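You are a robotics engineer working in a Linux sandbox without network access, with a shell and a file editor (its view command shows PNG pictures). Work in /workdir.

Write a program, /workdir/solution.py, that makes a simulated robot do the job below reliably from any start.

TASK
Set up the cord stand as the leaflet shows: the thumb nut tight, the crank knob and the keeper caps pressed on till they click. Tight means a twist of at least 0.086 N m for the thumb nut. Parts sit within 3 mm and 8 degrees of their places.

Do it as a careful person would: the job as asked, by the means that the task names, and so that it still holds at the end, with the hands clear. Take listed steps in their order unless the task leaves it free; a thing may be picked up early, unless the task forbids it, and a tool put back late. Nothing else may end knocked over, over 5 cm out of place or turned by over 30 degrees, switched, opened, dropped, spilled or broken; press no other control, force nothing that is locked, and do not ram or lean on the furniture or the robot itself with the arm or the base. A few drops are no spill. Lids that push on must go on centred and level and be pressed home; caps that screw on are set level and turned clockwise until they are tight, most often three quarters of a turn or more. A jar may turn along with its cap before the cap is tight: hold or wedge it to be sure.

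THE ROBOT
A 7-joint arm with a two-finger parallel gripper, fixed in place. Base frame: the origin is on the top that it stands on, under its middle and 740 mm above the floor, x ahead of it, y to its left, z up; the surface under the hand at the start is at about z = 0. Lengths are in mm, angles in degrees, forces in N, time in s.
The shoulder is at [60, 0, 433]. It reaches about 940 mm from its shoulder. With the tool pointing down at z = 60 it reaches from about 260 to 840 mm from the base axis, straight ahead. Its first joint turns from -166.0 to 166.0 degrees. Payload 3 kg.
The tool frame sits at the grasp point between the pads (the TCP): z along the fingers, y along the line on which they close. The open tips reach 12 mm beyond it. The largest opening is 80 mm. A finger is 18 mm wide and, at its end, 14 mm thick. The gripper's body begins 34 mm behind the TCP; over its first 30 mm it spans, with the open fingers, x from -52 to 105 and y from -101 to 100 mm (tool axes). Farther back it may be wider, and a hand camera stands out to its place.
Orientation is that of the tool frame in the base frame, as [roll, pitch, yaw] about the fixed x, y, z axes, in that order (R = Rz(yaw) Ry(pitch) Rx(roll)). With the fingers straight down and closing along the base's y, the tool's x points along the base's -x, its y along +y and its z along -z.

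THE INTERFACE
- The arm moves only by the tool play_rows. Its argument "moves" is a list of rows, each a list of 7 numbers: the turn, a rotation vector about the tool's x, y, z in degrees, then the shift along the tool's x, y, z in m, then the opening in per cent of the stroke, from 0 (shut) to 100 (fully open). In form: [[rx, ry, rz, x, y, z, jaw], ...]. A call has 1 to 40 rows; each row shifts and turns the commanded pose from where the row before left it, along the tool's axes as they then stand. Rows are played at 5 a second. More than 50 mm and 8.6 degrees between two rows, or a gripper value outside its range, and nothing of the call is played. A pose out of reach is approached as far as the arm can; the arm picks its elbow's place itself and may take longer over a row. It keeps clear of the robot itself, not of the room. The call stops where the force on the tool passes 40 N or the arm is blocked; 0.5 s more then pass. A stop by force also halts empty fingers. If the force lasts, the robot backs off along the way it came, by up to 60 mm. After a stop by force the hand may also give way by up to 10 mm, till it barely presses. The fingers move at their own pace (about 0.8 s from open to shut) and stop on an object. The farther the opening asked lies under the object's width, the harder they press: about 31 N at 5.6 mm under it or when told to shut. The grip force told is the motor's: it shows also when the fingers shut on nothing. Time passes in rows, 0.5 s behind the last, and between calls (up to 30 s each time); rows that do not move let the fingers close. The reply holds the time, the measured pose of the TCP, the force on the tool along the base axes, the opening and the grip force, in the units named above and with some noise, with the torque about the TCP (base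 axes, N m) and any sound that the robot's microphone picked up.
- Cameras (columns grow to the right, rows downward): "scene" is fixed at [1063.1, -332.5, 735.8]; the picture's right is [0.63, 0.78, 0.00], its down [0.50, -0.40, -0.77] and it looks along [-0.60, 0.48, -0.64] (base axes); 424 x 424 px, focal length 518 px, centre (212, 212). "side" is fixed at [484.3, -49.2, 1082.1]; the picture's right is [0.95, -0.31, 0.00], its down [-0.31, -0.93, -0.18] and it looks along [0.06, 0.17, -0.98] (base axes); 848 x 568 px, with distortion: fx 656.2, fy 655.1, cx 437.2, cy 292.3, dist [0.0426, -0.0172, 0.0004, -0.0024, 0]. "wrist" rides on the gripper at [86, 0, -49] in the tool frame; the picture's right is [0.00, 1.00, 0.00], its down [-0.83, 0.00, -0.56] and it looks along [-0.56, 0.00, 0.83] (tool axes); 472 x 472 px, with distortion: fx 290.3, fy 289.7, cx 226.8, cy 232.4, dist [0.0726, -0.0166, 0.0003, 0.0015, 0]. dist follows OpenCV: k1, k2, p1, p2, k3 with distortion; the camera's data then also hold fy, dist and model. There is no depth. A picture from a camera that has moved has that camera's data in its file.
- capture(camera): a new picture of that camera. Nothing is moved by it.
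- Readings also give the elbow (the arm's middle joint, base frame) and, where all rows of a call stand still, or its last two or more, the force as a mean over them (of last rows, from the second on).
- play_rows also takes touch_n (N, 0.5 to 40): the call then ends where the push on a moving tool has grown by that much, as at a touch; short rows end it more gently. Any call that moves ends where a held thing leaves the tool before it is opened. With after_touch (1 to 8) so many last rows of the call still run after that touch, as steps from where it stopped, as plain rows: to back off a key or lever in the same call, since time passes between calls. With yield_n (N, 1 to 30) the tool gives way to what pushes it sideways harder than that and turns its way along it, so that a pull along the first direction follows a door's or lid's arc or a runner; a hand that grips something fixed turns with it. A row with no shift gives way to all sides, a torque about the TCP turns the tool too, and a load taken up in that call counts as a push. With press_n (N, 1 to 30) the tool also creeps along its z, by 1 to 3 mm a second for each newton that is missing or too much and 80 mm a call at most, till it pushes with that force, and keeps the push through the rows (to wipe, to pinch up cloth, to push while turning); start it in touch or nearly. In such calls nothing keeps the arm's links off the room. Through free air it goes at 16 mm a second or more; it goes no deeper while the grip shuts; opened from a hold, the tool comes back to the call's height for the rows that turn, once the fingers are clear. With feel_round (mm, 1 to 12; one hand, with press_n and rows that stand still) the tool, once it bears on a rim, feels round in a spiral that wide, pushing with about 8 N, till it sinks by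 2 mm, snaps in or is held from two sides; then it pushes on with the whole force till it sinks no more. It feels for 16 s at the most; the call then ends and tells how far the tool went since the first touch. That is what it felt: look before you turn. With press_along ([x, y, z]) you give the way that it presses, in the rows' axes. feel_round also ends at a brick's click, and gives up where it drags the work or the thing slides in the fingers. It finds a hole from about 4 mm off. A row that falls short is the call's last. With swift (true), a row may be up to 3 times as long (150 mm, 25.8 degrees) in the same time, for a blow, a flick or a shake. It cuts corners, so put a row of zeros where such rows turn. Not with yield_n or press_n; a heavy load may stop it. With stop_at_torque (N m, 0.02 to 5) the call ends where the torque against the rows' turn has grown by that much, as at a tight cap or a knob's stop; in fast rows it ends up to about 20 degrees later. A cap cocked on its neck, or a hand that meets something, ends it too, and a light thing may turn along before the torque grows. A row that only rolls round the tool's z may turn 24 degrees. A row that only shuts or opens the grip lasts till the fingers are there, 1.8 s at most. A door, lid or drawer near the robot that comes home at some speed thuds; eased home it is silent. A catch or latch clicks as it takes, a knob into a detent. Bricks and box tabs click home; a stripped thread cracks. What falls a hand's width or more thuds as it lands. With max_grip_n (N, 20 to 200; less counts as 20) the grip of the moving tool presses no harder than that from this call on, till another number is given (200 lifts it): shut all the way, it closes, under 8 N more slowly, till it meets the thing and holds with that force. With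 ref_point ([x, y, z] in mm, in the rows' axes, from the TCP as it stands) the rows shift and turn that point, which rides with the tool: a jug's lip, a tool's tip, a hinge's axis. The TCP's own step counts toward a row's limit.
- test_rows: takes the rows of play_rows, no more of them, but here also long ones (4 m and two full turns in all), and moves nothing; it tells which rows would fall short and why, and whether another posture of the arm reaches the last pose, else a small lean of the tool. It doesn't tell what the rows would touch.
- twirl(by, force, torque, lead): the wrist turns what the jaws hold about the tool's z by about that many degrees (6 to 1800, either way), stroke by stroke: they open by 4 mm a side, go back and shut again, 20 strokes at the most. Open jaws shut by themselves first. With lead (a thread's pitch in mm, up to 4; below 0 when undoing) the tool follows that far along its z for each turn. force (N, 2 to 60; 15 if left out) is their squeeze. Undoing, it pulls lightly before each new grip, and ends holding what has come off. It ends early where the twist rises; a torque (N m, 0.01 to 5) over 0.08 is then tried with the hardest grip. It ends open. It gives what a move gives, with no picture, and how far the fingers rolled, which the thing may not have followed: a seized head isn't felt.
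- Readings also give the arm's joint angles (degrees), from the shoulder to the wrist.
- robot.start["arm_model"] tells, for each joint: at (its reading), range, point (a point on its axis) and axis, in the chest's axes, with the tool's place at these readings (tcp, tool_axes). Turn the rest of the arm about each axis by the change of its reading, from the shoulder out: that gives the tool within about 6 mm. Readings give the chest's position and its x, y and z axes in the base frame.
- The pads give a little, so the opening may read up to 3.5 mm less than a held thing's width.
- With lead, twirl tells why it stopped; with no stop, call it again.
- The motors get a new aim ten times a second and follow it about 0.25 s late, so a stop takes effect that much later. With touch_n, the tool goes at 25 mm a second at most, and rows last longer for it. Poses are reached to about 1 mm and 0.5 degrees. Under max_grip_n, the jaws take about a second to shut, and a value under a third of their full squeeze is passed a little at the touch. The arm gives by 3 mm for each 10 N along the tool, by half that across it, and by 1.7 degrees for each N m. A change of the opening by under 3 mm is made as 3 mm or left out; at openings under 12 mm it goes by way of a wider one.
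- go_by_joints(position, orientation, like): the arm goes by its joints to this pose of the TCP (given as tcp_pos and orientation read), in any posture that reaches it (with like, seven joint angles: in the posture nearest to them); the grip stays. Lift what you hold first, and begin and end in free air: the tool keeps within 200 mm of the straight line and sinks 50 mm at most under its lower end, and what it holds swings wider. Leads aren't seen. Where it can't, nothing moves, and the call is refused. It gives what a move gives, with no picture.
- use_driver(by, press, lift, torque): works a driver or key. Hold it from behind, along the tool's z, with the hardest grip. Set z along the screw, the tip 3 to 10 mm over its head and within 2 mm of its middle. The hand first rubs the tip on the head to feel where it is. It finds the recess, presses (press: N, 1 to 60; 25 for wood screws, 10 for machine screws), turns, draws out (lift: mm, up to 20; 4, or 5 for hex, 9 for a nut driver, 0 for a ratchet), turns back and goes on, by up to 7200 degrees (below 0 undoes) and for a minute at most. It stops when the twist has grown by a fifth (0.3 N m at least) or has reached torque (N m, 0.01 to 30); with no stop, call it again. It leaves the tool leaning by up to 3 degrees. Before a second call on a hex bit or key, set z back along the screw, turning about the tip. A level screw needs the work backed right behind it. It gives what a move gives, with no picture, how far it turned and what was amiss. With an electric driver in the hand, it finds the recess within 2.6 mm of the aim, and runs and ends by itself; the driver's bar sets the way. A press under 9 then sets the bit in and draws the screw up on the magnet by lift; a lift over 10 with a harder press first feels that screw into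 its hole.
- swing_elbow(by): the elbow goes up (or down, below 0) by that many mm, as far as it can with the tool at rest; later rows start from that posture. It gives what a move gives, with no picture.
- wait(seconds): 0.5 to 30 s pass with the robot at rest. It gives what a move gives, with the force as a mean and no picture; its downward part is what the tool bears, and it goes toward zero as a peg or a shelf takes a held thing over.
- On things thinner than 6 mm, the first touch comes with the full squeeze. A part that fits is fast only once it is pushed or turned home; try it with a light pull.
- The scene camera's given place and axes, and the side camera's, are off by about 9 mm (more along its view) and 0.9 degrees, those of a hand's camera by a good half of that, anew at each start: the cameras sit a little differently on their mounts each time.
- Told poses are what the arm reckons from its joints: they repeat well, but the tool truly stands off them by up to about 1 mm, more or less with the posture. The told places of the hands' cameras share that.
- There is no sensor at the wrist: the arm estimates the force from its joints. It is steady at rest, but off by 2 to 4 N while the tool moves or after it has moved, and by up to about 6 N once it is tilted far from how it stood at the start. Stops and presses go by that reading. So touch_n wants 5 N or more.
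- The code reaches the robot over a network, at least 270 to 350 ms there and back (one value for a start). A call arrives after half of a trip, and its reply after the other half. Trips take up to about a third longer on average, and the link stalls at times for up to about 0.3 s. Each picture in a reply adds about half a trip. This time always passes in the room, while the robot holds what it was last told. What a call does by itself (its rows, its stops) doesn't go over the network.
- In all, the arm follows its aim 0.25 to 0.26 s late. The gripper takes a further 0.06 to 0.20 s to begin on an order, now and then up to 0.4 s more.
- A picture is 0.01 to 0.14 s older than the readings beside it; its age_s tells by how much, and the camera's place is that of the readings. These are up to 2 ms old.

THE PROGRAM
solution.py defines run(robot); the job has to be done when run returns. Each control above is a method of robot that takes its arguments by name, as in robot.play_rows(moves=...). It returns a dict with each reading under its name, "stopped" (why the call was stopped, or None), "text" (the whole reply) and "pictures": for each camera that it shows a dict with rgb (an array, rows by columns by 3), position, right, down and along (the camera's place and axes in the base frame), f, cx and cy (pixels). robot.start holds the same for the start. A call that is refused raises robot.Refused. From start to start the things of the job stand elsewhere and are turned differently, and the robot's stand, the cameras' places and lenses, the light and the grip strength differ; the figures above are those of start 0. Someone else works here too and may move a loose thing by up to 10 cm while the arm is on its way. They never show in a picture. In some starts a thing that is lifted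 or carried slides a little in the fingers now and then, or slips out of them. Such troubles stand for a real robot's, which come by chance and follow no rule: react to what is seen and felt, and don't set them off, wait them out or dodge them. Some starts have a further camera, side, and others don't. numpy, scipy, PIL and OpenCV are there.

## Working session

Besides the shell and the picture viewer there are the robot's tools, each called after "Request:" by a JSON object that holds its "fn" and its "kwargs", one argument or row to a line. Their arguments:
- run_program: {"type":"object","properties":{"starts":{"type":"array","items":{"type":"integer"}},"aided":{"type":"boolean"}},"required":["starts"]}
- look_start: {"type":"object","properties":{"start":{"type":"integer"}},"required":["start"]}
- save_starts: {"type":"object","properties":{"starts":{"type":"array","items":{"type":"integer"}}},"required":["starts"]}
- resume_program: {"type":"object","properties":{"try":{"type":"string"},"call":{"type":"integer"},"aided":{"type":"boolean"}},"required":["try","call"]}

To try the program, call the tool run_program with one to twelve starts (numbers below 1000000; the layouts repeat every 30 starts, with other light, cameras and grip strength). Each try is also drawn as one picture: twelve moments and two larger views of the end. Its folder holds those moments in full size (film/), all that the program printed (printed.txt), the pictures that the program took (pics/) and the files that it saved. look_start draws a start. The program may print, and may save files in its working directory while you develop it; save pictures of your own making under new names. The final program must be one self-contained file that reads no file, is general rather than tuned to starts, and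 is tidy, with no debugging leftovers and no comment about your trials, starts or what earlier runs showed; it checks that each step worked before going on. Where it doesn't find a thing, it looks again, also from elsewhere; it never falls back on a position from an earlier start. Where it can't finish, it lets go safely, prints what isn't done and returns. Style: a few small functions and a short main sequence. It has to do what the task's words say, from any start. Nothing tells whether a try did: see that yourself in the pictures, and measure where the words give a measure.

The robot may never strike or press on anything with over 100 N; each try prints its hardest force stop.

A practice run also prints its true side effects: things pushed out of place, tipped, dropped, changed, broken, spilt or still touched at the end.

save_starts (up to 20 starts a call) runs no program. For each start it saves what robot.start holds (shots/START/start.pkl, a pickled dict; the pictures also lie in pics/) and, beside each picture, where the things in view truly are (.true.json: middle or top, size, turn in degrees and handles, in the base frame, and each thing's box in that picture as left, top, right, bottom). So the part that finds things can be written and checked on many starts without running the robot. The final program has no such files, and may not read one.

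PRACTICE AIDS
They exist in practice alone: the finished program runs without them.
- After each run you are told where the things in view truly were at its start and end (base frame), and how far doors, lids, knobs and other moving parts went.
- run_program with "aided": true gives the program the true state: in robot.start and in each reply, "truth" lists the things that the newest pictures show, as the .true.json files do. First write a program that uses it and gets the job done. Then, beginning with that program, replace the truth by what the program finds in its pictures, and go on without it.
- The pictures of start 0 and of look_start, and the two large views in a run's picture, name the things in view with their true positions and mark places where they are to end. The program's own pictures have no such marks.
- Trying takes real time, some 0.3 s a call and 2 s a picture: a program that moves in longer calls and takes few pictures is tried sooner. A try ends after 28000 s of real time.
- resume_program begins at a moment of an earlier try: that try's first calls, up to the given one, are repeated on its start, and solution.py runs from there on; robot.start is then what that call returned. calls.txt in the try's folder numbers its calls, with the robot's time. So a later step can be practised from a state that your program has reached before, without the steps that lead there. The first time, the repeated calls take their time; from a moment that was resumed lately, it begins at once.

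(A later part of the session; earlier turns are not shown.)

```bash
cd /workdir/dev; cat base.py arm.py
```

```text
"""Sets up the cord stand in the order of its leaflet.

Lengths are in mm and angles in degrees. Once the stand is found, all places are in its frame:
the origin is on the table under its middle, x runs along the board, y toward the leaflet.
"""
import heapq
from collections import namedtuple
from functools import cache
from itertools import product

import cv2
import numpy as np
from scipy.optimize import least_squares
from scipy.spatial.transform import Rotation

UP = np.array([0.0, 0.0, 1.0])
BOARD = (305, 120, 9)   # half length, half width, top
PLATE = (132, 75, 23)

# What stands on the plate and the board, as upright cylinders.
Post = namedtuple('Post', 'x y radius top')
STUD, AXLE, ROLLER_PIN = Post(2, 0, 3, 93), Post(80, 20, 4, 84), Post(80, -34, 3, 67)
SPINDLES = [Post(-98, 38, 4, 91), Post(-98, -38, 4, 91)]
SOCKETS = [Post(-40, 30, 14, 37), Post(-40, -30, 14, 37)]
PEDESTALS = [post._replace(radius=11, top=49) for post in (STUD, AXLE, ROLLER_PIN)]
EYE_HOLDERS = [Post(-190, -15, 14, 21), Post(-260, -15, 14, 21)]
DISC_RAILS = [Post(178, -20, 17, 16), Post(233, -20, 17, 16)]


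class Trouble(Exception):
    """A step did not go as planned."""


# ---------------------------------------------------------------- geometry

def unit(v):
    return np.asarray(v, float) / (np.linalg.norm(v) + 1e-12)


def heading(yaw):
    return np.array([np.cos(np.radians(yaw)), np.sin(np.radians(yaw)), 0.0])


def azimuth(v):
    return np.degrees(np.arctan2(v[1], v[0]))


def wrap(angle, low=-180):
    return (angle - low) % 360 + low


def spin(yaw):
    return np.array([heading(yaw), heading(yaw + 90), UP]).T


def rotation(vector):
    return cv2.Rodrigues(np.asarray(vector, float))[0]


def tilted(yaw, tilt):
    """The upright direction, tipped toward the heading yaw."""
    return heading(yaw) * np.sin(np.radians(tilt)) + UP * np.cos(np.radians(tilt))


class Pose(namedtuple('Pose', 'p yaw lean', defaults=[0])):
    """The fingers close across the heading yaw; the hand tips toward it by lean, camera behind."""

    @property
    def R(self):
        y, z = heading(self.yaw + 90), -tilted(self.yaw, self.lean)
        return np.array([np.cross(y, z), y, z]).T

    def raised(self, distance):
        return self._replace(p=self.p + distance * UP)

    def backed(self, distance):
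        return self._replace(p=self.p + distance * tilted(self.yaw, self.lean))

    def resembles(self, other):
        turn = max(abs(wrap(self.yaw - other.yaw)), abs(self.lean - other.lean))
        return turn < 20 and np.linalg.norm(self.p - other.p) < 20


# ---------------------------------------------------------------- pictures

class View:
    """A picture with its camera. calib: the stand's x, y, z, yaw and six errors of the camera mount."""

    def __init__(self, picture, calib):
        self.picture = picture
        self.log = np.log(cv2.GaussianBlur(picture['rgb'].astype(np.float32), (0, 0), 0.7) + 4)
        self.focal = np.array([picture['f'], picture.get('fy', picture['f'])])
        self.middle = np.array([picture['cx'], picture['cy']])
        self.dist = np.array(picture.get('dist', np.zeros(5)), float)
        self.place(calib)

    def place(self, calib):
        told = np.array([self.picture[k] for k in ('right', 'down', 'along')], float).T
        turn = spin(-calib[3])
        self.R = turn @ told @ rotation(np.radians(calib[7:]))
        self.p = turn @ (self.picture['position'] + told @ calib[4:7] - calib[:3])
        return self

    def project(self, points):
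        d = (points - self.p) @ self.R
        depth = np.maximum(d[..., 2], 1)
        x, y = d[..., 0] / depth, d[..., 1] / depth
        k1, k2, p1, p2, _ = self.dist
        r2 = np.minimum(x * x + y * y, 2.5)
        gain = 1 + k1 * r2 + k2 * r2 * r2
        bent = [x * gain + 2 * p1 * x * y + p2 * (r2 + 2 * x * x), y * gain + p1 * (r2 + 2 * y * y) + 2 * p2 * x * y]
        return np.stack(bent, -1) * self.focal + self.middle

    def hit(self, pixels, z):
        """Where the rays through the pixels meet the height z."""
        flat = (np.asarray(pixels, float) - self.middle) / self.focal
        xy = cv2.undistortPoints(flat.reshape(-1, 1, 2), np.eye(3), self.dist).reshape(-1, 2)
        rays = np.c_[xy, np.ones(len(xy))] @ self.R.T
        return (self.p + rays * (z - self.p[2]) / np.minimum(rays[:, 2:], -0.01)).reshape(*flat.shape[:-1], 3)

    def shows(self, pixels, margin=4):
        """Whether the pixels lie in the picture and clear of the open fingers."""
        u, v = pixels[..., 0], pixels[..., 1]
        rows, cols = self.log.shape[:2]
        inside = (u > margin) & (u < cols - margin) & (v > margin) & (v < rows - margin)
        fingers = (v > 300 - margin) & (abs(u - 229) > 108 - margin) & ('dist' in self.picture)
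        return inside & ~fingers

    def at(self, points, image=None):
        return sample(self.log if image is None else image, self.project(points))


def sample(image, pixels):
    q = np.atleast_2d(pixels[..., 0]).astype(np.float32), np.atleast_2d(pixels[..., 1]).astype(np.float32)
    values = cv2.remap(image, *q, cv2.INTER_LINEAR, borderMode=cv2.BORDER_REPLICATE)
    return values.reshape(pixels.shape[:-1] + image.shape[2:])


def grid(xs, ys, z):
    x, y = np.meshgrid(xs, ys)
    return np.dstack([x, y, np.full(x.shape, float(z))])


def line(a, b, n):
    """Edge samples, each a point and the edge's direction."""
    a, b = np.array(a, float), np.array(b, float)
    return np.c_[a + (b - a) * (np.arange(n)[:, None] + 0.5) / n, np.tile(unit(b - a), (n, 1))]


def rectangle(x, y, hx, hy, z, n):
    corners = [(x - hx, y - hy, z), (x + hx, y - hy, z), (x + hx, y + hy, z), (x - hx, y + hy, z)]
    return [line(corners[i - 1], corners[i], n) for i in range(4)]


def circle(centre, axis, radius, n):
    a = unit(np.cross(axis, [0.31, 0.83, 0.46]))
    b, angles = np.cross(axis, a), np.arange(n)[:, None] * 2 * np.pi / n
    return np.hstack([centre + radius * (a * np.cos(angles) + b * np.sin(angles)), b * np.cos(angles) - a * np.sin(angles)])


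def flanks(foot, top, radius, eye, n):
    """The two straight outlines of a cylinder, seen from eye."""
    axis = unit(np.subtract(top, foot))
    toward = eye - foot - axis * np.dot(eye - foot, axis)
    c = min(radius / np.linalg.norm(toward), 1)
    offsets = [radius * (unit(toward) * c + side * np.cross(axis, unit(toward)) * np.sqrt(1 - c * c)) for side in (1, -1)]
    return [line(foot + o, top + o, n) for o in offsets]


def snap(view, edges, reach, strength):
    """The strongest edge in the picture near each sample: its pixel, its normal, whether there is one."""
    at = view.project(edges[:, :3])
    along = view.project(edges[:, :3] + 0.1 * edges[:, 3:]) - at
    along /= np.linalg.norm(along, axis=1)[:, None] + 1e-9
    normal = np.c_[-along[:, 1], along[:, 0]]
    steps = np.arange(-reach - 1, reach + 1.01, 0.5)
    across = at[:, None] + normal[:, None] * steps[:, None]
    profile = sum(sample(view.log, across + k * along[:, None]) for k in (-1.5, 0, 1.5)) / 3
    slope = strength(profile)
    best = np.argmax(slope[:, 1:-1], 1) + 1
    a, b, c = (slope[np.arange(len(best)), best + k] for k in (-1, 0, 1))
    shift = steps[best + 1] + 0.25 * (a - c) / np.minimum(a - 2 * b + c, -1e-6)
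    return at + normal * shift[:, None], normal, (b >= a) & (b >= c) & (b > 0.05) & view.shows(at)


def any_edge(profile):
    """The strength of an edge, with changes of hue counting more than those of light."""
    colour = np.exp(profile)
    change = (colour[:, 2:] - colour[:, :-2]) / colour.mean(1, keepdims=True)
    grey = change.mean(2, keepdims=True)
    return np.linalg.norm(np.concatenate([grey, 2.5 * (change - grey)], 2), axis=2)


def wood_edge(profile):
    return abs((profile[:, 2:] - profile[:, :-2]) @ [1, -1, 0])


# ---------------------------------------------------------------- the stand

def find_board(view):
    """The board's rough place in the base frame, as (match, x, y, yaw); the yaw may be half a turn off."""
    xs, ys = np.arange(-600, 1000, 6), np.arange(-1000, 1000, 6)
    pixels = view.project(grid(xs, ys, BOARD[2]))
    colour, seen = sample(view.log, pixels), view.shows(pixels)
    warmth = np.clip(colour[..., 0] - colour[..., 1], -0.3, 0.3) * seen
    best = (0, 0, 0, 0)
    for yaw in range(0, 180, 3):
        x, y, _ = np.moveaxis(abs(grid(*[np.arange(-390, 391, 6)] * 2, 0) @ spin(yaw)), -1, 0)
        wood = (x < BOARD[0]) & (y < BOARD[1]) & ~((x < PLATE[0]) & (y < PLATE[1]))
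        green = (x < BOARD[0] + 35) & (y < BOARD[1] + 35) & ~wood
        match = cv2.filter2D(warmth, -1, np.float32(wood / wood.sum() - green / green.sum()), borderType=0)
        row, col = np.unravel_index(np.argmax(match), match.shape)
        best = max(best, (match[row, col], xs[col], ys[row], yaw))
    return best


def stand_edges(eye, fine):
    """The edges of the bare stand that show as outlines from eye."""
    edges = rectangle(0, 0, PLATE[0] - 0.2, PLATE[1] - 0.2, PLATE[2] - 2, 30) + rectangle(0, 0, *BOARD[:2], BOARD[2] - 1, 30)
    edges = [e for e in edges if np.cross(e[0, 3:], eye - e[0, :3])[2] > 10]
    if fine:
        for x, y, radius, top in [STUD, AXLE, ROLLER_PIN] + SPINDLES:
            tip = np.array([x, y, top], float)
            edges += flanks(tip - 14 * UP, tip - 2 * UP, radius, eye, 8) + [circle(tip, UP, radius - 1, 10)]
        for x, y, _, _ in SOCKETS:
            edges += rectangle(x, y, 9.85, 9.85, 37, 5) + rectangle(x, y, 4.35, 4.35, 37, 3)
    return np.vstack(edges)


def fit_stand(views, calib, reaches):
    """Refines the calibration on the stand's edges; also gives the share of them that were found."""
    spread = np.array([50, 50, 5, 6, 6, 6, 0.6, 0.6, 0.6])   # of all but z, which stays 0
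    for reach in reaches:
        edges = [stand_edges(v.place(calib).p, reach < 6) for v in views]
        found = [snap(v, e, reach, any_edge if reach < 6 else wood_edge) for v, e in zip(views, edges)]

        def misses(x):
            return np.concatenate([((v.place(np.insert(x, 2, 0)).project(e[:, :3]) - at) * normal).sum(1)[ok]
                                   for v, e, (at, normal, ok) in zip(views, edges, found)]
                                  + [(x - np.r_[calib[[0, 1, 3]], np.zeros(6)]) / spread])
        fit = least_squares(misses, np.delete(calib, 2), loss='cauchy', f_scale=reach / 4, max_nfev=8)
        calib = np.insert(fit.x, 2, 0)
    shown = sum(v.shows(v.place(calib).project(e[:, :3])).sum() for v, e in zip(views, edges))
    return calib, (abs(fit.fun) < 1).sum() / max(shown, 100)


def lettering(views):
    """How much more white lettering lies on the plate's front strip than on its back strip."""
    strip = grid(np.arange(-30, 50), np.arange(-66, -53), PLATE[2])
    return sum(np.sign(side[0]) * v.at(strip * side)[..., 0].std()
               for v in views for side in ([1, 1, 1], [-1, -1, 1]))
from base import *

# ---------------------------------------------------------------- the arm

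CAMERA, SIGHT = np.array([86, 0, -49]), np.array([-0.56, 0, 0.83])   # in the tool frame
TRAVEL_HEIGHT = 170
LEANS = range(-35, 51, 5)   # the hand's body stays off the table at these
UNDER_WRIST = np.array([[x, y, -65] for x in range(-75, 76, 25) for y in range(-75, 76, 25)])
JOINT_RESERVE = np.array([[4, 4, 4, 39, 55, 4, 6], [-4, -4, -4, -2, -55, -4, -6]])


def block(*spans, step=6.5):
    """Points on a box, given by its spans along x, y and z, without those of its inside and its back."""
    points = np.stack(np.meshgrid(*[np.linspace(a, b, int(abs(b - a) / step) + 2) for a, b in spans]), -1)
    shell = np.ones(points.shape[:3], bool)
    shell[1:-1, 1:-1, 1:] = False
    return points[shell]


@cache
def hand_points(opening):
    """Points on the outside of the fingers, the gripper's body, the camera with its mount, and the wrist."""
    pad = opening / 2
    finger = np.vstack([block((-9, 9), (pad, pad + 14), (12, -6)), block((-11, 11), (pad, pad + 24), (-14, -26))])
    return np.vstack([finger, finger * [1, -1, 1],
                      block((-15, 15), (-97, 97), (-34, -35)), block((-20, 20), (-101, 101), (-38, -54)),
                      block((-26, 26), (-102, 102), (-62, -68)), block((-32, 32), (-102, 102), (-75, -95), step=20),
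                      block((-52, -20), (-28, 28), (-45, -70)), block((74, 106), (-20, 20), (-53, -70)),
                      block((-53, 106), (-45, 45), (-72, -95), step=12), block((-60, 60), (-60, 60), (-130, -250), step=45)])


def viewpoint(target, yaw, lean, height):
    """The pose with the fingers at this height from which the wrist camera looks straight at the target."""
    R = Pose(target, yaw, lean).R
    eye, sight = R @ CAMERA, R @ SIGHT
    return Pose(target - eye + sight * (height + eye[2] - target[2]) / sight[2], yaw, lean)


class Arm:
    """Moves the hand in the stand's frame and keeps track of the commanded pose."""

    def __init__(self, robot):
        self.robot, self.reply = robot, robot.start
        self.opening, self.load = 80, 0   # load: how far a held part reaches from the grasp point
        self.sounds, self.shut_at = '', None
        self.set_calib(np.zeros(10))

    def set_calib(self, calib):
        self.calib, self.turn = np.array(calib, float), spin(calib[3])
        self.pivot = ([60, 0, 0] - self.calib[:3]) @ self.turn
        self.pose = self.measured()

    def measured(self):
        R = self.turn.T @ Rotation.from_euler('xyz', self.reply['orientation'], degrees=True).as_matrix()
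        yaw = azimuth(R[:, 1]) - 90
        lean = np.degrees(np.arctan2(-R[:, 2] @ heading(yaw), -R[2, 2]))
        return Pose((self.reply['tcp_pos'] - self.calib[:3]) @ self.turn, yaw, lean)

    def tool_at(self, angles):
        """The tool's place and its axes (as rows) in the base frame at these joint angles."""
        model = self.robot.start['arm_model']
        p, axes = np.array(model['tcp']), np.array(model['tool_axes'])
        for point, axis, change in list(zip(model['point'], model['axis'], np.radians(angles - model['at'])))[::-1]:
            turn = rotation(change * np.array(axis)).T
            p, axes = (p - point) @ turn + point, axes @ turn
        return p + self.reply['chest position'], axes

    def in_base(self, pose):
        return self.turn @ pose.p + self.calib[:3], (self.turn @ pose.R).T

    def joints(self, pose):
        """Joint angles for the pose, with the elbow high and a reserve at each end, and by how far they miss it."""
        goal, goal_axes = self.in_base(pose)

        def misses(angles):
            p, axes = self.tool_at(angles)
            return np.r_[p - goal, (p - goal + 200 * (axes - goal_axes)).ravel(), angles[2] / 100]
        bearing = self.bearing(pose.p)
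        low, high = np.array(self.robot.start['arm_model']['range']).T + JOINT_RESERVE
        guess = [wrap(bearing + self.calib[3]), 20, 5, 130, 0, 40, wrap(bearing - pose.yaw, -225)]
        fit = least_squares(misses, np.clip(guess, low + 1, high - 1), bounds=(low, high), max_nfev=30, ftol=1e-3)
        return fit.x, np.linalg.norm(fit.fun[:-1]) / 2

    def bearing(self, point):
        return azimuth(point - self.pivot)

    def distance(self, points):
        return np.linalg.norm((points - self.pivot)[..., :2], axis=-1)

    def outline(self, pose, opening):
        """Points on the hand and under the wrist's joint, which stands out toward the arm's base."""
        R, inward = pose.R, -heading(self.bearing(pose.p))
        joint = 88 * unit(inward - (inward @ R[:, 2]) * R[:, 2]) - 207 * R[:, 2]
        return pose.p + np.vstack([hand_points(opening) @ R.T, joint + UNDER_WRIST])

    def in_reach(self, point):
        """The nearest point over which the upright hand moves with ease."""
        return self.pivot + np.clip(self.distance(point), 340, 720) * heading(self.bearing(point)) + point[2] * UP

    def way_up(self, pose):
        """The poses from this one to an upright one at the travel height, in easy reach and off the leaflet."""
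        x, y, z = pose.p
        top = self.in_reach(np.array([x, y if z > 280 else min(y, 110), max(z, TRAVEL_HEIGHT + self.load)]))
        return [pose.raised(min(top[2] - z, max(0.6 * self.distance(pose.p) - 90, 10), 90)), Pose(top, pose.yaw)]

    def arc(self, goal):
        """Closely spaced poses from here to the goal, at height 0, that go round the arm's base and spare its wrist."""
        def polar(pose):
            bearing = wrap(self.bearing(pose.p), -180 - self.calib[3])
            return np.array([self.distance(pose.p), bearing, wrap(pose.yaw - bearing, -135), pose.lean])
        first, last = polar(self.pose), polar(goal)
        n = int(max(np.linalg.norm(goal.p - self.pose.p) / 20, abs(last - first)[2:].max() / 7)) + 2
        return [Pose(self.pivot * [1, 1, 0] + distance * heading(bearing), bearing + turn, lean)
                for distance, bearing, turn, lean in np.linspace(first, last, n)]

    def strain(self, pose):
        """What it costs the arm to get to the pose: a hand near its own base, a swung elbow, a wound or bent wrist."""
        near = self.distance(pose.p + hand_points(40) @ pose.R.T).min()
        if near < 85 or abs(wrap(self.bearing(pose.p) - pose.yaw + 45)) > 155:
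            return np.inf
        q, miss = self.joints(pose)
        excess = np.maximum([150 - near, abs(q[2]) - 15, abs(q[6] + 45) - 110, -q[5]], 0)
        return 4 * miss + excess @ [0.5, 0.5, 0.125, 0.5] if miss < 25 else np.inf

    def rows(self, poses, step):
        rows, last = [], self.pose
        for pose in poses:
            turn = Rotation.from_matrix(last.R.T @ pose.R).as_rotvec()
            n = int(np.ceil(max(np.linalg.norm(pose.p - last.p) / step, np.degrees(np.linalg.norm(turn)) / 8)))
            for i in range(n):
                shift = (pose.p - last.p) @ last.R @ rotation(turn * i / n) / n
                rows.append([*np.degrees(turn / n).tolist(), *(shift / 1000).tolist(), self.opening / 0.8])
            last = pose
        return rows

    def row(self, *turn):
        return [*turn, 0, 0, 0, 0, 0, 0][:6] + [self.opening / 0.8]

    def call(self, control, **arguments):
        """Runs a control, notes what was heard and where the fingers last closed in; tells whether it ran through."""
        gap, self.reply = self.gap, control(**arguments)
        self.sounds += str(self.reply.get('heard', ''))
        if self.opening == 0 and self.gap < gap - 3:
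            self.shut_at = self.measured().p
        return not self.reply['stopped'] and 'out of reach' not in self.reply['text']

    def play(self, rows, **options):
        return self.call(self.robot.play_rows, moves=rows, **options)

    def move(self, *poses, step=30, **options):
        """Moves straight through the poses; tells whether it got to the last one."""
        rows = self.rows(poses, step)
        played = all(self.play(rows[first:first + 40], **options) for first in range(0, len(rows), 40))
        arrived = np.linalg.norm(self.measured().p - poses[-1].p) < 2.5
        self.pose = poses[-1] if played and arrived else self.measured()
        return arrived

    def reaches(self, *poses):
        """Whether the arm would get through the poses and up again."""
        rows = [self.row(), *self.rows([*poses, *self.way_up(poses[-1])], 50)]
        return 'would fall short' not in self.robot.test_rows(moves=rows[:40])

    def rise(self):
        """Goes up to the travel height; where the arm's own body is in the way, it goes outward first."""
        via, top = self.way_up(self.pose)
        for outward in 0, 10, 20, 30, 30:
            if self.move(via, top) or self.pose.p[2] > TRAVEL_HEIGHT + self.load - 15:
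                return
            via = self.pose._replace(p=self.pose.p + outward * heading(self.bearing(self.pose.p)))
        raise Trouble('the arm does not get up')

    def by_joints(self, place, like):
        """Tells whether the arm took the order to go to the place in that posture."""
        turns = Rotation.from_matrix(place[1].T).as_euler('xyz', degrees=True)
        try:
            self.call(self.robot.go_by_joints, position=place[0].tolist(), orientation=turns.tolist(), like=like.tolist())
        except self.robot.Refused:
            return False
        return True

    def swing(self, pose):
        """Goes to the pose by the joints. A flipped wrist is unwound in steps; one at its end is freed by tipping."""
        like = self.joints(pose)[0]
        for tip in (6, 0), (-6, 6), (-6, -6), (6, -6), (0, 6):
            steps = np.linspace(self.reply['joint angles'], like, 6)[1:-1]
            if self.by_joints(self.in_base(pose), like):
                if 'left the tool' not in self.reply['text']:
                    self.pose = self.measured() if self.reply['stopped'] else pose
                    return not self.reply['stopped']
            elif not all(self.by_joints(self.tool_at(angles), angles) for angles in steps):
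                self.play([self.row(*tip)] * 2)
        self.pose = self.measured()
        return False

    def cross(self, top):
        """Goes to an upright pose at the travel height, in legs that are too short to swing wide."""
        for point in np.linspace(self.pose.p, top.p, int(np.linalg.norm(top.p - self.pose.p) / 260) + 2)[1:]:
            pose = Pose(self.in_reach(point), top.yaw + self.bearing(point) - self.bearing(top.p))
            if not self.swing(pose):
                raise Trouble('the arm found no way')

    def travel(self, goal, last, opening):
        """Goes up, across and down to the goal, unless the way there, on to the last pose or back would fall short."""
        self.rise()
        hover, top = self.way_up(goal)
        self.cross(top)
        if self.opening > 0:
            self.grip(opening)
        return self.reaches(hover, goal, last) and self.move(hover, goal)

    def grip(self, opening):
        if opening != self.opening:
            self.opening = min(opening, 80)
            self.play([self.row()])

    @property
    def gap(self):
        return self.reply['finger_gap']

    def holds(self, width):
        return self.opening == 0 and abs(self.gap + 1 - width) < 2.5

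    def press(self, force, **options):
        self.play([self.row()] * 10, press_n=force, press_along=(-UP @ self.pose.R).tolist(), **options)
        self.pose = self.measured()

    def look(self):
        return View(self.robot.capture(camera='wrist')['pictures']['wrist'], self.calib)
```

```bash
cd /workdir/dev; cat vis.py
```

```text
from arm import *

# ---------------------------------------------------------------- the parts

# A round part. bevel: at its closed end, 0 if it has none; slab: how much of it, from the top, has its
# colour; looks: its usual width in a picture; gap: its width between the fingers; grip: the grasp point,
# above its middle; hub: the radius of a narrower foot. The guide eye is described by its ring, the wheel by its disc.
Kind = namedtuple('Kind', 'name colour radius height bore bevel slab looks gap grip hub', defaults=[0])
EYE = Kind('guide eye', 'pink', 9, 8, 4.5, 0, 8, 16, 8, 6)
DISC = Kind('tension disc', 'steel', 15, 6, 3.5, 0, 1, 30, 30, 11)
SPRING = Kind('spring', 'steel', 6, 16, 0, 0, 16, 14.5, 12, 5.5)
NUT = Kind('thumb nut', 'yellow', 12.5, 13, 3, 0, 9, 25, 25, 7, hub=6)
ROLLER = Kind('pinch roller', 'grey', 12, 14, 3.5, 0, 14, 26.5, 24, 6.5)
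WHEEL = Kind('measuring wheel', 'yellow', 40, 12, 0, 0, 12, 80, 24, 19.5)
KNOB = Kind('crank knob', 'red', 8, 26, 3.5, 2, 26, 22, 16, 7)
SPOOL = Kind('cord spool', 'blue', 25.5, 55, 4.5, 0, 3, 48, 51, 24)
CAP = Kind('keeper cap', 'black', 10, 16, 4.5, 2, 16, 21.5, 20, 5.5)
SHADES = {CAP: -0.9, ROLLER: -0.15, SPRING: -0.1, DISC: 0.2}   # tell the colourless parts apart
CRANK_RADIUS, CRANK_HEIGHT = 28, 12
CRANK_PIN = Post(AXLE.x + CRANK_RADIUS, AXLE.y, 2.5, 73)   # where the leaflet shows it
STEM = 38   # from the middle of a guide eye's ring to its foot
FAN = np.array([heading(a)[:2] for a in range(0, 360, 12)])


def floor_at(p, margin=0):
    x, y = abs(p[..., 0]) - margin, abs(p[..., 1]) - margin
    return np.maximum(*[top * ((x < hx) & (y < hy)) for hx, hy, top in (BOARD, PLATE)])


def support(kind, p):
    """The height at which such a part usually rests there: a disc on its rails, an eye's ring on its stem."""
    if kind is DISC and any(np.hypot(p[0] - rails.x, p[1] - rails.y) < 15 for rails in DISC_RAILS):
        return 16
    return floor_at(p) + (STEM - EYE.radius) * (kind is EYE)


def sided(kind):
    """Whether it matters which end is up."""
    return bool(kind.bevel or kind.hub)


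def half_height(kind, tilt):
    return kind.radius * abs(np.sin(np.radians(tilt))) + kind.height / 2 * abs(np.cos(np.radians(tilt)))


class Part(namedtuple('Part', 'kind centre axis')):
    """A round part; its axis points from its foot to its top."""

    def rims(self, view):
        """Points round what has the part's colour; of a spool, that is the flange toward the view."""
        k = self.kind
        side = -1 if k is SPOOL and (view.p - self.centre) @ self.axis < 0 else 1
        profile = [(k.radius, k.slab), (k.radius, k.bevel), (k.radius - k.bevel, 0)] + [(k.hub, k.height)] * (k.hub > 0)
        ring = circle(0, self.axis, 1, 32)[:, :3]
        return np.vstack([self.end(side) - side * depth * self.axis + radius * ring for radius, depth in profile])

    def end(self, side):
        return self.centre + side * self.axis * self.kind.height / 2

    def edges(self, view):
        """Edge samples on the part's outline, and on the rim and bore of the end that faces the view."""
        points = self.rims(view)
        pixels = view.project(points)
        ring = cv2.convexHull(pixels.astype(np.float32), returnPoints=False)[:, 0]
        ring = np.r_[ring, ring[0]]
        length = np.r_[0, np.cumsum(np.linalg.norm(np.diff(pixels[ring], axis=0), axis=1))]
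        spots = np.linspace(0, length[-1], 48, endpoint=False)
        a, b = (np.array([np.interp(spots + d, length, c, period=length[-1]) for c in points[ring].T]).T for d in (-0.3, 0.3))
        edges = [np.c_[(a + b) / 2, (b - a) / np.linalg.norm(b - a, axis=1)[:, None]]]
        facing = unit(view.p - self.centre) @ self.axis
        if abs(facing) > 0.45 and self.kind.bore and not (self.kind.bevel and facing > 0):
            end, radius = self.end(np.sign(facing)), facing < 0 and self.kind.hub or self.kind.radius
            edges += [circle(end, self.axis, self.kind.bore, 16), circle(end, self.axis, radius, 24)]
        return np.vstack(edges)

    def motions(self, n):
        """The first n ways to move: three shifts, a swing about the upright, a tip."""
        tip = unit(np.cross(self.axis, UP + [1e-3, 0, 0]))
        return np.r_[np.eye(6)[:3], np.c_[np.zeros((2, 3)), [np.cross(self.axis, tip), tip]]][:n]

    def moved(self, change):
        return self._replace(centre=self.centre + change[:3], axis=rotation(change[3:] / 10) @ self.axis)

    def silhouette(self, view):
        outline = cv2.convexHull(np.int32(view.project(self.rims(view)).round()))
        return cv2.fillConvexPoly(np.zeros(view.log.shape[:2], np.uint8), outline, 1) > 0

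    def mean(self, view, mask):
        """The mean of one of the view's masks within the part's outline."""
        inside = self.silhouette(view)
        return view.masks[mask][inside].sum() / max(inside.sum(), 1)

    def cover(self, view):
        return self.mean(view, self.kind.colour)

    def explains(self, other):
        """Whether the other sighting is of this part's colour and too near to be a part of its own."""
        along = (other.centre - self.centre) @ self.axis
        across = np.linalg.norm(other.centre - self.centre - along * self.axis)
        distance = np.hypot(max(abs(along) - self.kind.height / 2, 0), max(across - self.kind.radius, 0))
        return distance < 0.9 * other.kind.radius and (other.kind is self.kind or {self.kind, other.kind} < set(SHADES))

    def posts(self):
        """The room that the part takes up, however it is turned."""
        (x, y, z), k = self.centre, self.kind
        if k is WHEEL:
            return [Post(x, y, k.radius, z + 3), Post(x, y, k.gap / 2, z + 18)]
        return [Post(x, y, max(k.radius, k.height / 2) + 2, z + max(k.height / 2, 10))]

    @property
    def tilt(self):
        return np.degrees(np.arccos(np.clip(self.axis[2], -1, 1)))


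def settled(part):
    """The part moved onto what it rests on, if that is near."""
    around = circle(part.centre, UP, part.kind.radius / 2, 8)[:, :3]
    levels = np.r_[floor_at(around), [support(part.kind, p) for p in around]]
    sunk = min(levels + half_height(part.kind, part.tilt) - part.centre[2], key=abs)
    return part._replace(centre=part.centre + UP * sunk * (abs(sunk) < 5))


def resting(kind, point):
    """A part as it would usually rest at that point or below it."""
    return Part(kind, np.r_[point[:2], support(kind, point) + half_height(kind, 90 * (kind is EYE))], UP)


def reference_colour(views):
    """The colour half way between the board's and the table's: the pictures' white balance."""
    patches = grid(range(-280, 280, 4), range(-112, -84, 4), BOARD[2]), grid(range(-280, 280, 6), range(-300, -140, 6), 0)
    return np.mean([np.median(np.vstack([v.at(patch)[v.shows(v.project(patch))] for v in views]), 0) for patch in patches], 0)


def morph(mask, how, size):
    return cv2.morphologyEx(np.uint8(mask), how, cv2.getStructuringElement(cv2.MORPH_ELLIPSE, (size, size))) > 0


def colour_masks(view, balance):
    """The pixels of each colour. 'bare' are table, board and plate; 'shade' is the brightness against those."""
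    r, light, b = np.moveaxis(np.float32(view.log - balance), -1, 0)
    red, blue = r - light, b - light
    pale = blue + 0.36 * red
    bare = (abs(pale) < 0.11) & (abs(red) < 0.33)
    shade = light - cv2.blur(light * bare, (61, 61)) / (cv2.blur(np.float32(bare), (61, 61)) + 1e-3)
    grey, dull = (pale > 0.125) & (red < 0.19) & (blue < 0.45), (red < 0.4) & (blue < 0.45)
    masks = {'grey': morph(grey | dull & (shade < -0.8), cv2.MORPH_OPEN, 5),
             'black': morph(grey & (shade < 0.15) | dull & (shade < -0.62), cv2.MORPH_OPEN, 7),
             'steel': morph(grey, cv2.MORPH_CLOSE, 5),
             'yellow': (pale < -0.17) & (shade > -1) | (pale < -0.4),
             'red': (red > 0.55) & (pale > 0.1),
             'blue': morph(blue > 0.33, cv2.MORPH_OPEN, 9),
             'pink': (pale > 0.16) & (red > 0.12) & (red < 0.5)}
    masks = {name: morph(mask, cv2.MORPH_CLOSE, 3) for name, mask in masks.items()}
    return masks | {'bare': bare, 'green': bare & (red < -0.08), 'shade': shade}


def halves(blob):
    """The two ends of a blob that has a waist, as it has where two parts touch."""
    hull = cv2.convexHull(blob, returnPoints=False)[:, 0]
    bays = []
    for first, last in zip(np.sort(hull), np.r_[np.sort(hull)[1:], hull.min() + len(blob)]):
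        shore = blob[np.arange(first, last + 1) % len(blob)] - blob[first]
        depths = abs(shore @ unit([shore[-1, 1], -shore[-1, 0]]))
        bays.append((depths.max(), (first + depths.argmax()) % len(blob)))
    (depth, a), (_, b) = sorted(bays)[-2:]
    a, b = sorted((a, b))
    return [blob[a:b + 1], np.r_[blob[b:], blob[:a + 1]]] if depth > 1.5 + len(blob) / 200 else []


def blobs(view, mask):
    outlines = cv2.findContours(np.uint8(mask), cv2.RETR_EXTERNAL, cv2.CHAIN_APPROX_NONE)[0]
    whole = [c[:, 0] for c in outlines if len(c) > 11 and view.shows(c, 1).all()]
    return whole + [half for blob in whole for half in halves(blob) if len(half) > 11]


def oddness(view, blob, kind, point):
    """How much the blob's size differs from what a part of this kind shows at that point."""
    depth = max((point - view.p) @ view.R[:, 2], 1)
    area = (cv2.contourArea(cv2.convexHull(blob)) + len(blob) / 2) * depth / np.linalg.norm(point - view.p)
    return abs(np.log(2 * np.sqrt(area / np.pi) * depth / view.focal[0] / kind.looks))


def sightings(view):
    """Blobs that may be loose parts, as (doubt, part); the parts are taken to be upright."""
    masks = view.masks
    families = [(masks['grey'] | masks['steel'], SHADES), (masks['yellow'], [NUT, WHEEL])]
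    for mask, kinds in families + [(masks[kind.colour], [kind]) for kind in (EYE, KNOB, SPOOL)]:
        for blob in blobs(view, mask):
            middle, guesses = (blob.min(0) + blob.max(0)) / 2, []
            shade = np.median(sample(masks['shade'], middle + 0.6 * (blob - middle)))
            for kind in kinds:
                rise = kind.height - kind.slab / 2
                point = view.hit(middle, rise + support(kind, view.hit(middle, rise + 9)))
                doubt = 10 * oddness(view, blob, kind, point) + 3 * abs(shade - SHADES.get(kind, shade))
                guesses.append((doubt, Part(kind, point - (rise - kind.height / 2) * UP, UP)))
            doubt, part = min(guesses, key=lambda g: g[0])
            around = sample(np.float32(masks['bare']), middle + 1.7 * (blob - middle)).mean()
            distance = np.linalg.norm(part.centre - view.p)
            on_lettering = (abs(part.centre[:2] - [10, -62]) < [50, 12]).all()
            if distance < 450 and (doubt < 9 if part.kind is SPOOL else doubt < 4.5 and around > 0.4):
                yield doubt + distance / 100 - 2 * around + 10 * on_lettering, part


def blob_extents(view, kind, near):
    """How far the blob that is most like the part reaches in each direction of the picture, or None."""
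    leeway = max(25, kind.height) * view.focal[0] / np.linalg.norm(near - view.p)
    found = [(np.linalg.norm(b.mean(0) - view.project(near)) / leeway + 2 * oddness(view, b, kind, near), b)
             for b in blobs(view, view.masks[kind.colour])]
    cost, blob = min(found, key=lambda f: f[0], default=(9, None))
    return (blob @ FAN.T).max(0) + 0.4 if cost < 2.5 else None


def sighted(seen, part, rest):
    """The part moved to where the blobs' middles point, with its lowest point at the height rest."""
    rise = (part.kind.height - part.kind.slab) / 2 * abs(part.axis[2])
    height = rest + half_height(part.kind, part.tilt) + rise
    points = [v.hit(2 * e @ FAN / len(FAN), height) for v, e in seen]
    return part._replace(centre=np.median(points, 0) - rise * UP)


def fit_blobs(seen, start, freedom, rest):
    """Fits the part's outline to the blobs (view, extents), with its lowest point near the height rest."""
    def misses(x):
        part = start.moved(x[1:] @ freedom)
        lowest = part.centre[2] - half_height(part.kind, part.tilt)
        return np.concatenate([(v.project(part.rims(v)) @ FAN.T).max(0) + x[0] - e for v, e in seen]
                              + [[x[0], (lowest - rest) / 1.5], x[4:] / 100])
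    fit = least_squares(misses, np.zeros(1 + len(freedom)), loss='soft_l1', f_scale=0.7, max_nfev=10)
    fit = least_squares(misses, fit.x, loss='arctan', f_scale=1.2, max_nfev=8)
    return fit.cost / len(seen), start.moved(fit.x[1:] @ freedom)


def fit_edges(views, part, freedom):
    """Refines a part's pose on its edges; also gives the share of them that were found."""
    for reach in 3, 2, 1.5:
        edges = [part.edges(v) for v in views]
        found = [snap(v, e, reach, any_edge) for v, e in zip(views, edges)]

        def misses(x):
            change = x @ freedom
            points = [(e[:, :3] - part.centre) @ rotation(change[3:] / 10).T + part.centre + change[:3] for e in edges]
            return np.concatenate([((v.project(p) - at) * normal).sum(1)[ok]
                                   for v, p, (at, normal, ok) in zip(views, points, found)] + [change / 4])
        fit = least_squares(misses, np.zeros(len(freedom)), loss='cauchy', f_scale=reach / 3, max_nfev=8)
        part = part.moved(fit.x @ freedom)
    return part, (abs(fit.fun[:-6]) < 0.8).sum() / sum(map(len, edges))


def like_a_foot(views, part, side):
    """Above 0 if that end looks like the part's foot, which has a dark bore or a hub; below 0 if it is plain."""
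    kind, end, evidence = part.kind, part.end(side), 0
    for view in views:
        def ring(radius):
            return view.at(circle(end, part.axis, radius, 16)[:, :3]).mean(1)
        if kind.hub:
            contrast = 2 * np.std([ring(kind.hub + d) for d in (0, 1.5, 3)])
        else:
            contrast = np.median(ring(kind.radius - 2.5)) - np.median(ring(kind.bore / 2))
        evidence += max(unit(view.p - end) @ part.axis * side - 0.15, 0) * (np.clip(contrast, 0, 0.6) - 0.22)
    return evidence


def objections(views, part):
    """What speaks against a pose: a top that looks like a foot, too dark a shade, a rim sunk into the floor."""
    kind, rims = part.kind, part.rims(views[0])
    wrong_end = like_a_foot(views, part, 1) - like_a_foot(views, part, -1) if sided(kind) else 0
    darkness = SHADES.get(kind, -9) - np.mean([part.mean(view, 'shade') for view in views])
    sunk = (floor_at(rims, -3) - rims[:, 2]).max()
    return 12 * wrong_end + 60 * max(darkness - 0.35, 0) + 2 * max(sunk - 4, 0)


def ways_to_rest(kind, near):
    """Starting axes, each with the number of ways it may move and a cost for being unusual."""
    at_edge = np.ptp(floor_at(circle(near, UP, kind.radius + 9, 16))) > 0
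    ways = [(UP, 3, 0)] + [(heading(a), 4, 1) for a in range(0, 180, 45)]
    ways += [(tilted(a, 30), 5, 2 if at_edge else 8) for a in range(0, 360, 90)]
    return ways + [(-axis, n, cost + 0.3) for axis, n, cost in ways if sided(kind)]


def hypotheses(views, kind, near):
    """The poses in which the views may show the part, as (cost, misfit of its outline, part), best first.
    A lying spool may turn a flange to one view only; the others still show its edges."""
    top = near + (kind.height - kind.slab) / 2 * UP
    seen = [(v, e) for v in views for e in [blob_extents(v, kind, top)] if e is not None]
    if len(seen) < (1 if kind is SPOOL else 2):
        return []
    views, fits, found = views if kind is SPOOL else [v for v, _ in seen], [], []
    for axis, n, cost in ways_to_rest(kind, near):
        rest = support(kind, near) if n < 5 else floor_at(near, -kind.radius)
        start = sighted(seen, Part(kind, near, axis), rest)
        misfit, part = fit_blobs(seen, start, start.motions(n), rest)
        fits.append((cost + misfit, misfit, n, part))
    for cost, misfit, n, part in sorted(fits, key=lambda f: f[0]):
        alike = [part.axis @ other.axis for _, _, other in found]
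        if len(found) < 5 and all((a if sided(kind) else abs(a)) < 0.98 for a in alike):
            part, share = fit_edges(views, part, part.motions(n)) if kind is not SPRING else (part, 0.7)
            found.append((cost - 0.5 * misfit - 20 * share + objections(views, part), misfit, part))
    return sorted(found, key=lambda f: f[0])


def crank_angle(views, wheel):
    """The heading from the wheel's middle to its crank pin, which is grey where the wheel is yellow."""
    angles = np.arange(0, 360, 0.5)
    tips = wheel.end(1) + CRANK_HEIGHT * wheel.axis + CRANK_RADIUS * np.array([heading(a) for a in angles])
    greyness = [v.at(tips, cv2.GaussianBlur(v.log[..., 2] - v.log[..., 0], (0, 0), 2)) for v in views]
    greyness = np.array([g - np.percentile(g, 30) for g in greyness])
    return angles[np.argmax(greyness.min(0) + 0.2 * greyness.sum(0))]


def stem_direction(views, eye):
    """The way from a guide eye's ring along its stem, which shows as steel and most often ends on the floor."""
    if eye.centre[2] > floor_at(eye.centre) + STEM - 3 and abs(eye.axis[2]) < 0.15:
        return -UP
    ways = np.array([tilted(yaw, tilt) for yaw in range(0, 360, 2) for tilt in range(30, 180, 2)])
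    ways = ways[abs(ways @ eye.axis) < 0.3]
    points = eye.centre + EYE.height / 2 * UP + np.arange(14, STEM, 4)[:, None, None] * ways
    steel = [v.at(points, cv2.GaussianBlur(np.float32(v.masks['steel']), (0, 0), 4)).sum(0) for v in views]
    feet = eye.centre + STEM * ways
    aloft = np.minimum(abs(feet[:, 2] - floor_at(feet) - EYE.height / 2), 6)
    return ways[np.argmax(sum(steel) + np.min(steel, 0) - 0.3 * aloft)]
```

```bash
cd /workdir/dev; cat scene.py
```

```text
from vis import *

# ---------------------------------------------------------------- the work place

MAP_X, MAP_Y, MAP_STEP = 700, 500, 4


class Scene:
    """What is known of the table: the stand and all on it, the loose parts, other things in the way."""

    def __init__(self, robot, needed):
        self.arm = Arm(robot)
        self.posts = [STUD, AXLE, ROLLER_PIN, *SPINDLES, *SOCKETS, *PEDESTALS, *EYE_HOLDERS, *DISC_RAILS]
        self.loose = [(-9, resting(kind, np.array(holder[:2])))
                      for kind, holders in ((EYE, EYE_HOLDERS), (DISC, DISC_RAILS)) for holder in holders]
        self.clutter = np.full((2 * MAP_Y // MAP_STEP, 2 * MAP_X // MAP_STEP), -99.0)
        self.balance, self.surveys = None, 0
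        self.needed, self.mounted = needed, []
        self.held = None   # the grasp of the part in the fingers
        self.tried, self.refuted = [], []   # grasps tried in this step; parts that were not where they seemed to be

    def room(self, points, target=None, least_radius=0, slack=0):
        """The least distance of the points from all that stands on the table but the target and smaller loose parts.
        The clutter is taken to be lower by slack."""
        parts = [part for doubt, part in self.loose if doubt < 10 and part.kind.radius > least_radius]
        posts = np.array(self.posts + [post for part in parts for post in part.posts()])
        if target:
            posts = posts[np.hypot(*(posts[:, :2] - target.centre[:2]).T) > target.kind.gap / 2 + 5]
        x, y, z = points[points[:, 2] < 125 + self.arm.load].T[:, :, None]
        gaps = np.maximum(np.hypot(x - posts[:, 0], y - posts[:, 1]) - posts[:, 2], z - posts[:, 3])
        return min(gaps.min(initial=99), (points[:, 2] - self.clutter_at(points)).min() + slack)

    def clutter_at(self, points):
        return sample(self.clutter, (points[:, :2] + [MAP_X, MAP_Y]) / MAP_STEP)

    def crowding(self, poses, opening, target):
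        """What it costs that the hand comes near other things at these poses and on its way down to them.
        Small loose parts and the clutter's height are known with doubt, so they do not rule a pose out.
        Nor does a graze at the last pose, to which the hand feels its way."""
        hover, top = self.arm.way_up(poses[0])
        way = [Pose(hover.p + t * (top.p - hover.p), top.yaw, (1 - t) * hover.lean) for t in (0, 0.2, 0.5, 1)]
        cost = 0
        for i, pose in enumerate(poses[::-1] + way):
            points = self.arm.outline(pose, opening)
            room = self.room(points, target)
            overlap = 1.5 - self.room(points, target, least_radius=20, slack=25) if room < 1.5 else 0
            if overlap > (0 if i else 4):
                return np.inf
            cost = max(cost, 3 * (12 - room) if room >= 1.5 else 300 + 60 * max(overlap, 0))
        return cost

    def lowest_clear(self, pose):
        """The pose raised till the hand and the part in it are well clear of everything."""
        while True:
            points = self.arm.outline(pose, self.held.width)
            part_room = min(self.room(pose.p[None]), pose.p[2] - floor_at(pose.p, self.arm.load) - 15) - self.arm.load
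            if part_room > 10 and min(self.room(points), (points[:, 2] - floor_at(points, 5)).min()) > 10:
                return pose
            pose = pose.raised(6)

    def carry(self, goal):
        """Takes the held part to the goal, no higher than need be, so that it falls softly if it slips."""
        arc = self.arm.arc(goal)
        heights = np.array([self.lowest_clear(pose).p[2] for pose in arc])
        ramps = 20 * np.maximum(abs(np.subtract.outer(*[range(len(arc))] * 2)) - 1, 0)
        route = [pose.raised(height) for pose, height in zip(arc, (heights - ramps).max(1))]
        return self.arm.move(route[0], step=8) and self.arm.move(*route[1:], goal)

    def go(self, options, target=None, short=lambda pose: pose):
        """Takes the hand short of the best option (cost, pose, opening) that it has room for and that the arm reaches.
        The costs of crowding, of strain and of being like a refused pose are added as an option comes to the top."""
        arm, options, refused = self.arm, list(options), []
        queue = sorted((option[0], -2, i) for i, option in enumerate(options))
        while queue and queue[0][0] < np.inf and len(refused) < 30:
            cost, stage, i = heapq.heappop(queue)
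            pose, opening = options[i][1:3]
            if stage == -2:
                heapq.heappush(queue, (cost + self.crowding([short(pose), pose], opening, target), -1, i))
            elif stage == -1:
                heapq.heappush(queue, (cost + arm.strain(pose), 0, i))
            elif stage < len(refused):
                heapq.heappush(queue, (cost + 60 * sum(map(pose.resembles, refused[stage:])), len(refused), i))
            elif self.held and self.carry(short(pose)) and arm.reaches(pose) or arm.travel(short(pose), pose, opening):
                return options[i]
            else:
                refused += [pose] * (10 if arm.reply['stopped'] else 1)
        raise Trouble('the hand has no room or does not reach there')

    def look(self):
        view = self.arm.look()
        if self.balance is not None:
            self.note(view)
        return view

    def look_at(self, target, height, turn, lean=0, part=None):
        """Looks at the target from about that side (against its bearing), or from the next best one."""
        def option(swing, tip):
            pose = viewpoint(target, self.arm.bearing(target) + turn + swing, tip, height)
            hidden = part and self.room(np.linspace(target, pose.p + pose.R @ CAMERA, 50), part) < part.kind.radius
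            return abs(swing) / 4 + abs(tip - lean) / 3 + (30 if hidden else 0), pose, 80
        self.go(option(swing, tip) for swing in range(-180, 180, 20) for tip in range(-10, 51, 10))
        return self.look()

    def note(self, view):
        """Strikes out the sightings that the view belies and adds its own, keeping the surest of each part."""
        def belied(part):
            shown = view.shows(view.project(part.rims(view))).all() and np.linalg.norm(part.centre - view.p) < 300
            return shown and part.cover(view) < 0.05 and self.room(np.linspace(part.centre, view.p, 120), part) > 10
        view.masks = colour_masks(view, self.balance)
        self.loose = [(doubt, part) for doubt, part in self.loose if doubt < -5 or not belied(part)]
        for doubt, part in sightings(view):
            if self.room(np.linspace(part.centre, view.p, 120), least_radius=99) > 3:
                same = [s for s in self.loose if s[1].kind is part.kind and self.near(s[1], part.centre)]
                doubt += 5 * sum(other.kind is part.kind and self.near(other, part.centre) for other in self.refuted)
                self.forget(part)
                self.loose.append(min(same + [(doubt, part)], key=lambda s: s[0]))
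        self.loose = [(doubt, part) for doubt, part in self.loose if part.kind in self.needed]

    def expect(self, kind, point):
        """Notes where to look first for such a part."""
        self.loose.append((-11, resting(kind, point)))

    @staticmethod
    def near(part, point):
        return np.hypot(*(part.centre - point)[:2]) < part.kind.radius + 10

    def forget(self, part):
        self.loose = [s for s in self.loose if s[1].kind is not part.kind or not self.near(s[1], part.centre)]

    def tries(self, part):
        return sum(self.near(part, pose.p) for pose in self.tried)

    def survey(self):
        """Looks over the whole table, from another side each time."""
        turn, self.surveys = 100 * self.surveys, self.surveys + 1
        rows = [(100, (-300, -100, 100, 280)), (-60, (330, 110, -110, -330)), (-220, (-330, -110, 110, 330))]
        return [self.look_at(np.array([x, y, 0.0]), 200, turn) for y, xs in rows for x in xs]

    def map_clutter(self, views):
        """Large areas without table are things 60 mm high. From the first long strip behind the board, the leaflet rises."""
        floor = grid(range(-MAP_X, MAP_X, MAP_STEP), range(-MAP_Y, MAP_Y, MAP_STEP), 0)
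        seen = [v.shows(v.project(floor)) & (np.linalg.norm(floor - v.p, axis=2) < 750) for v in views]
        green = sum(v.at(floor, np.float32(v.masks['green'])) * s for v, s in zip(views, seen)) / np.maximum(sum(seen), 1)
        things = morph(cv2.blur(np.maximum(green, floor_at(floor) > 0), (7, 7)) < 0.45, cv2.MORPH_OPEN, 23)
        x, y = floor[..., 0], floor[..., 1]
        paper = (cv2.blur(green, (41, 1)) < 0.55) & (y > BOARD[1] + 20) & (abs(x) < BOARD[0] + 20)
        feet = MAP_Y - MAP_STEP * np.maximum.accumulate(paper).sum(0)
        leaflet = (y - np.maximum(feet, np.median(feet[abs(x[0]) < PLATE[0]]) - 8)) * np.tan(np.radians(55))
        self.clutter = np.where(things | (leaflet > 0), np.clip(leaflet, 60 * things, 270), -99.0)

    def find_stand(self):
        """Finds the stand in the scene picture, or else by looking round, and checks it from above."""
        arm = self.arm
        rough = find_board(View(arm.robot.start['pictures']['scene'], arm.calib))
        for x, y in [rough[1:3]] + [550 * heading(bearing)[:2] for bearing in (0, 35, -35, 70, -70)]:
            view = self.look_at(np.array([x, y, 20.0]), 300, 0, lean=10)
            match, x, y, yaw = find_board(view)
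            calib, share = fit_stand([view], np.r_[x, y, 0, yaw, np.zeros(6)], (12, 8))
            if match > 0.15 and share > 0.5 and abs(lettering([view])) > 0.03:
                calib[3] += 180 * (lettering([view]) < 0)
                arm.set_calib(calib)
                return view
        raise Trouble('the stand was not found')

    def explore(self):
        """Measures the stand and the camera's mount, and takes stock of the table."""
        views = [self.find_stand()]
        for turn, lean, height in (-80, 0, 170), (0, 20, 150), (90, 0, 150), (180, 0, 190):
            views.append(self.look_at(40 * UP, height, turn, lean))
        self.arm.set_calib(fit_stand(views, self.arm.calib, (20, 12, 8, 5, 3, 2))[0])
        views += self.survey()
        calib, share = fit_stand(views, self.arm.calib, (4, 2, 1.5))
        if share < 0.5:
            raise Trouble('the stand could not be measured')
        self.arm.set_calib(calib)
        self.balance = reference_colour(views)
        for view in views:
            view.masks = colour_masks(view, self.balance)
        self.map_clutter(views)
        for view in views:
            self.note(view)

    def inspect(self, guess):
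        """Looks at a part from three sides; gives its pose and the views, or None if it is not there."""
        kind = guess.kind
        again = 40 * sum(np.linalg.norm(other.centre - guess.centre) < 40 for other in self.refuted)
        views = [self.look_at(guess.centre, 110 + guess.centre[2], turn + again, part=guess) for turn in (-75, 45, 165)]
        self.forget(guess)
        for view, other in product(views, self.mounted):
            if other.kind.colour == kind.colour:
                view.masks[kind.colour] &= ~morph(other.silhouette(view), cv2.MORPH_DILATE, 7)
        for cost, misfit, part in hypotheses(views, kind, guess.centre)[:1]:
            in_place = any(other.kind is kind and np.linalg.norm(other.centre - part.centre) < 10 for other in self.mounted)
            if cost < 5 and misfit < 17 and not in_place:
                part = settled(part)
                self.loose = [s for s in self.loose if not part.explains(s[1])] + [(-10, part)]
                return part, views
        self.refuted.append(guess)

    def find(self, kind):
        """Goes through the places where such a part was seen; if it is at none, surveys the table anew.
        What the fingers keep missing may be something else, so it is trusted less each time."""
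        for anew in False, True, True:
            if anew:
                self.survey()
            for _ in range(6):
                guesses = [s for s in self.loose if s[1].kind is kind and (anew or self.tries(s[1]) < 3)]
                found = guesses and self.inspect(min(guesses, key=lambda s: s[0] + 6 * self.tries(s[1]))[1])
                if found:
                    return found
        raise Trouble(f'no {kind.name} was found')
```

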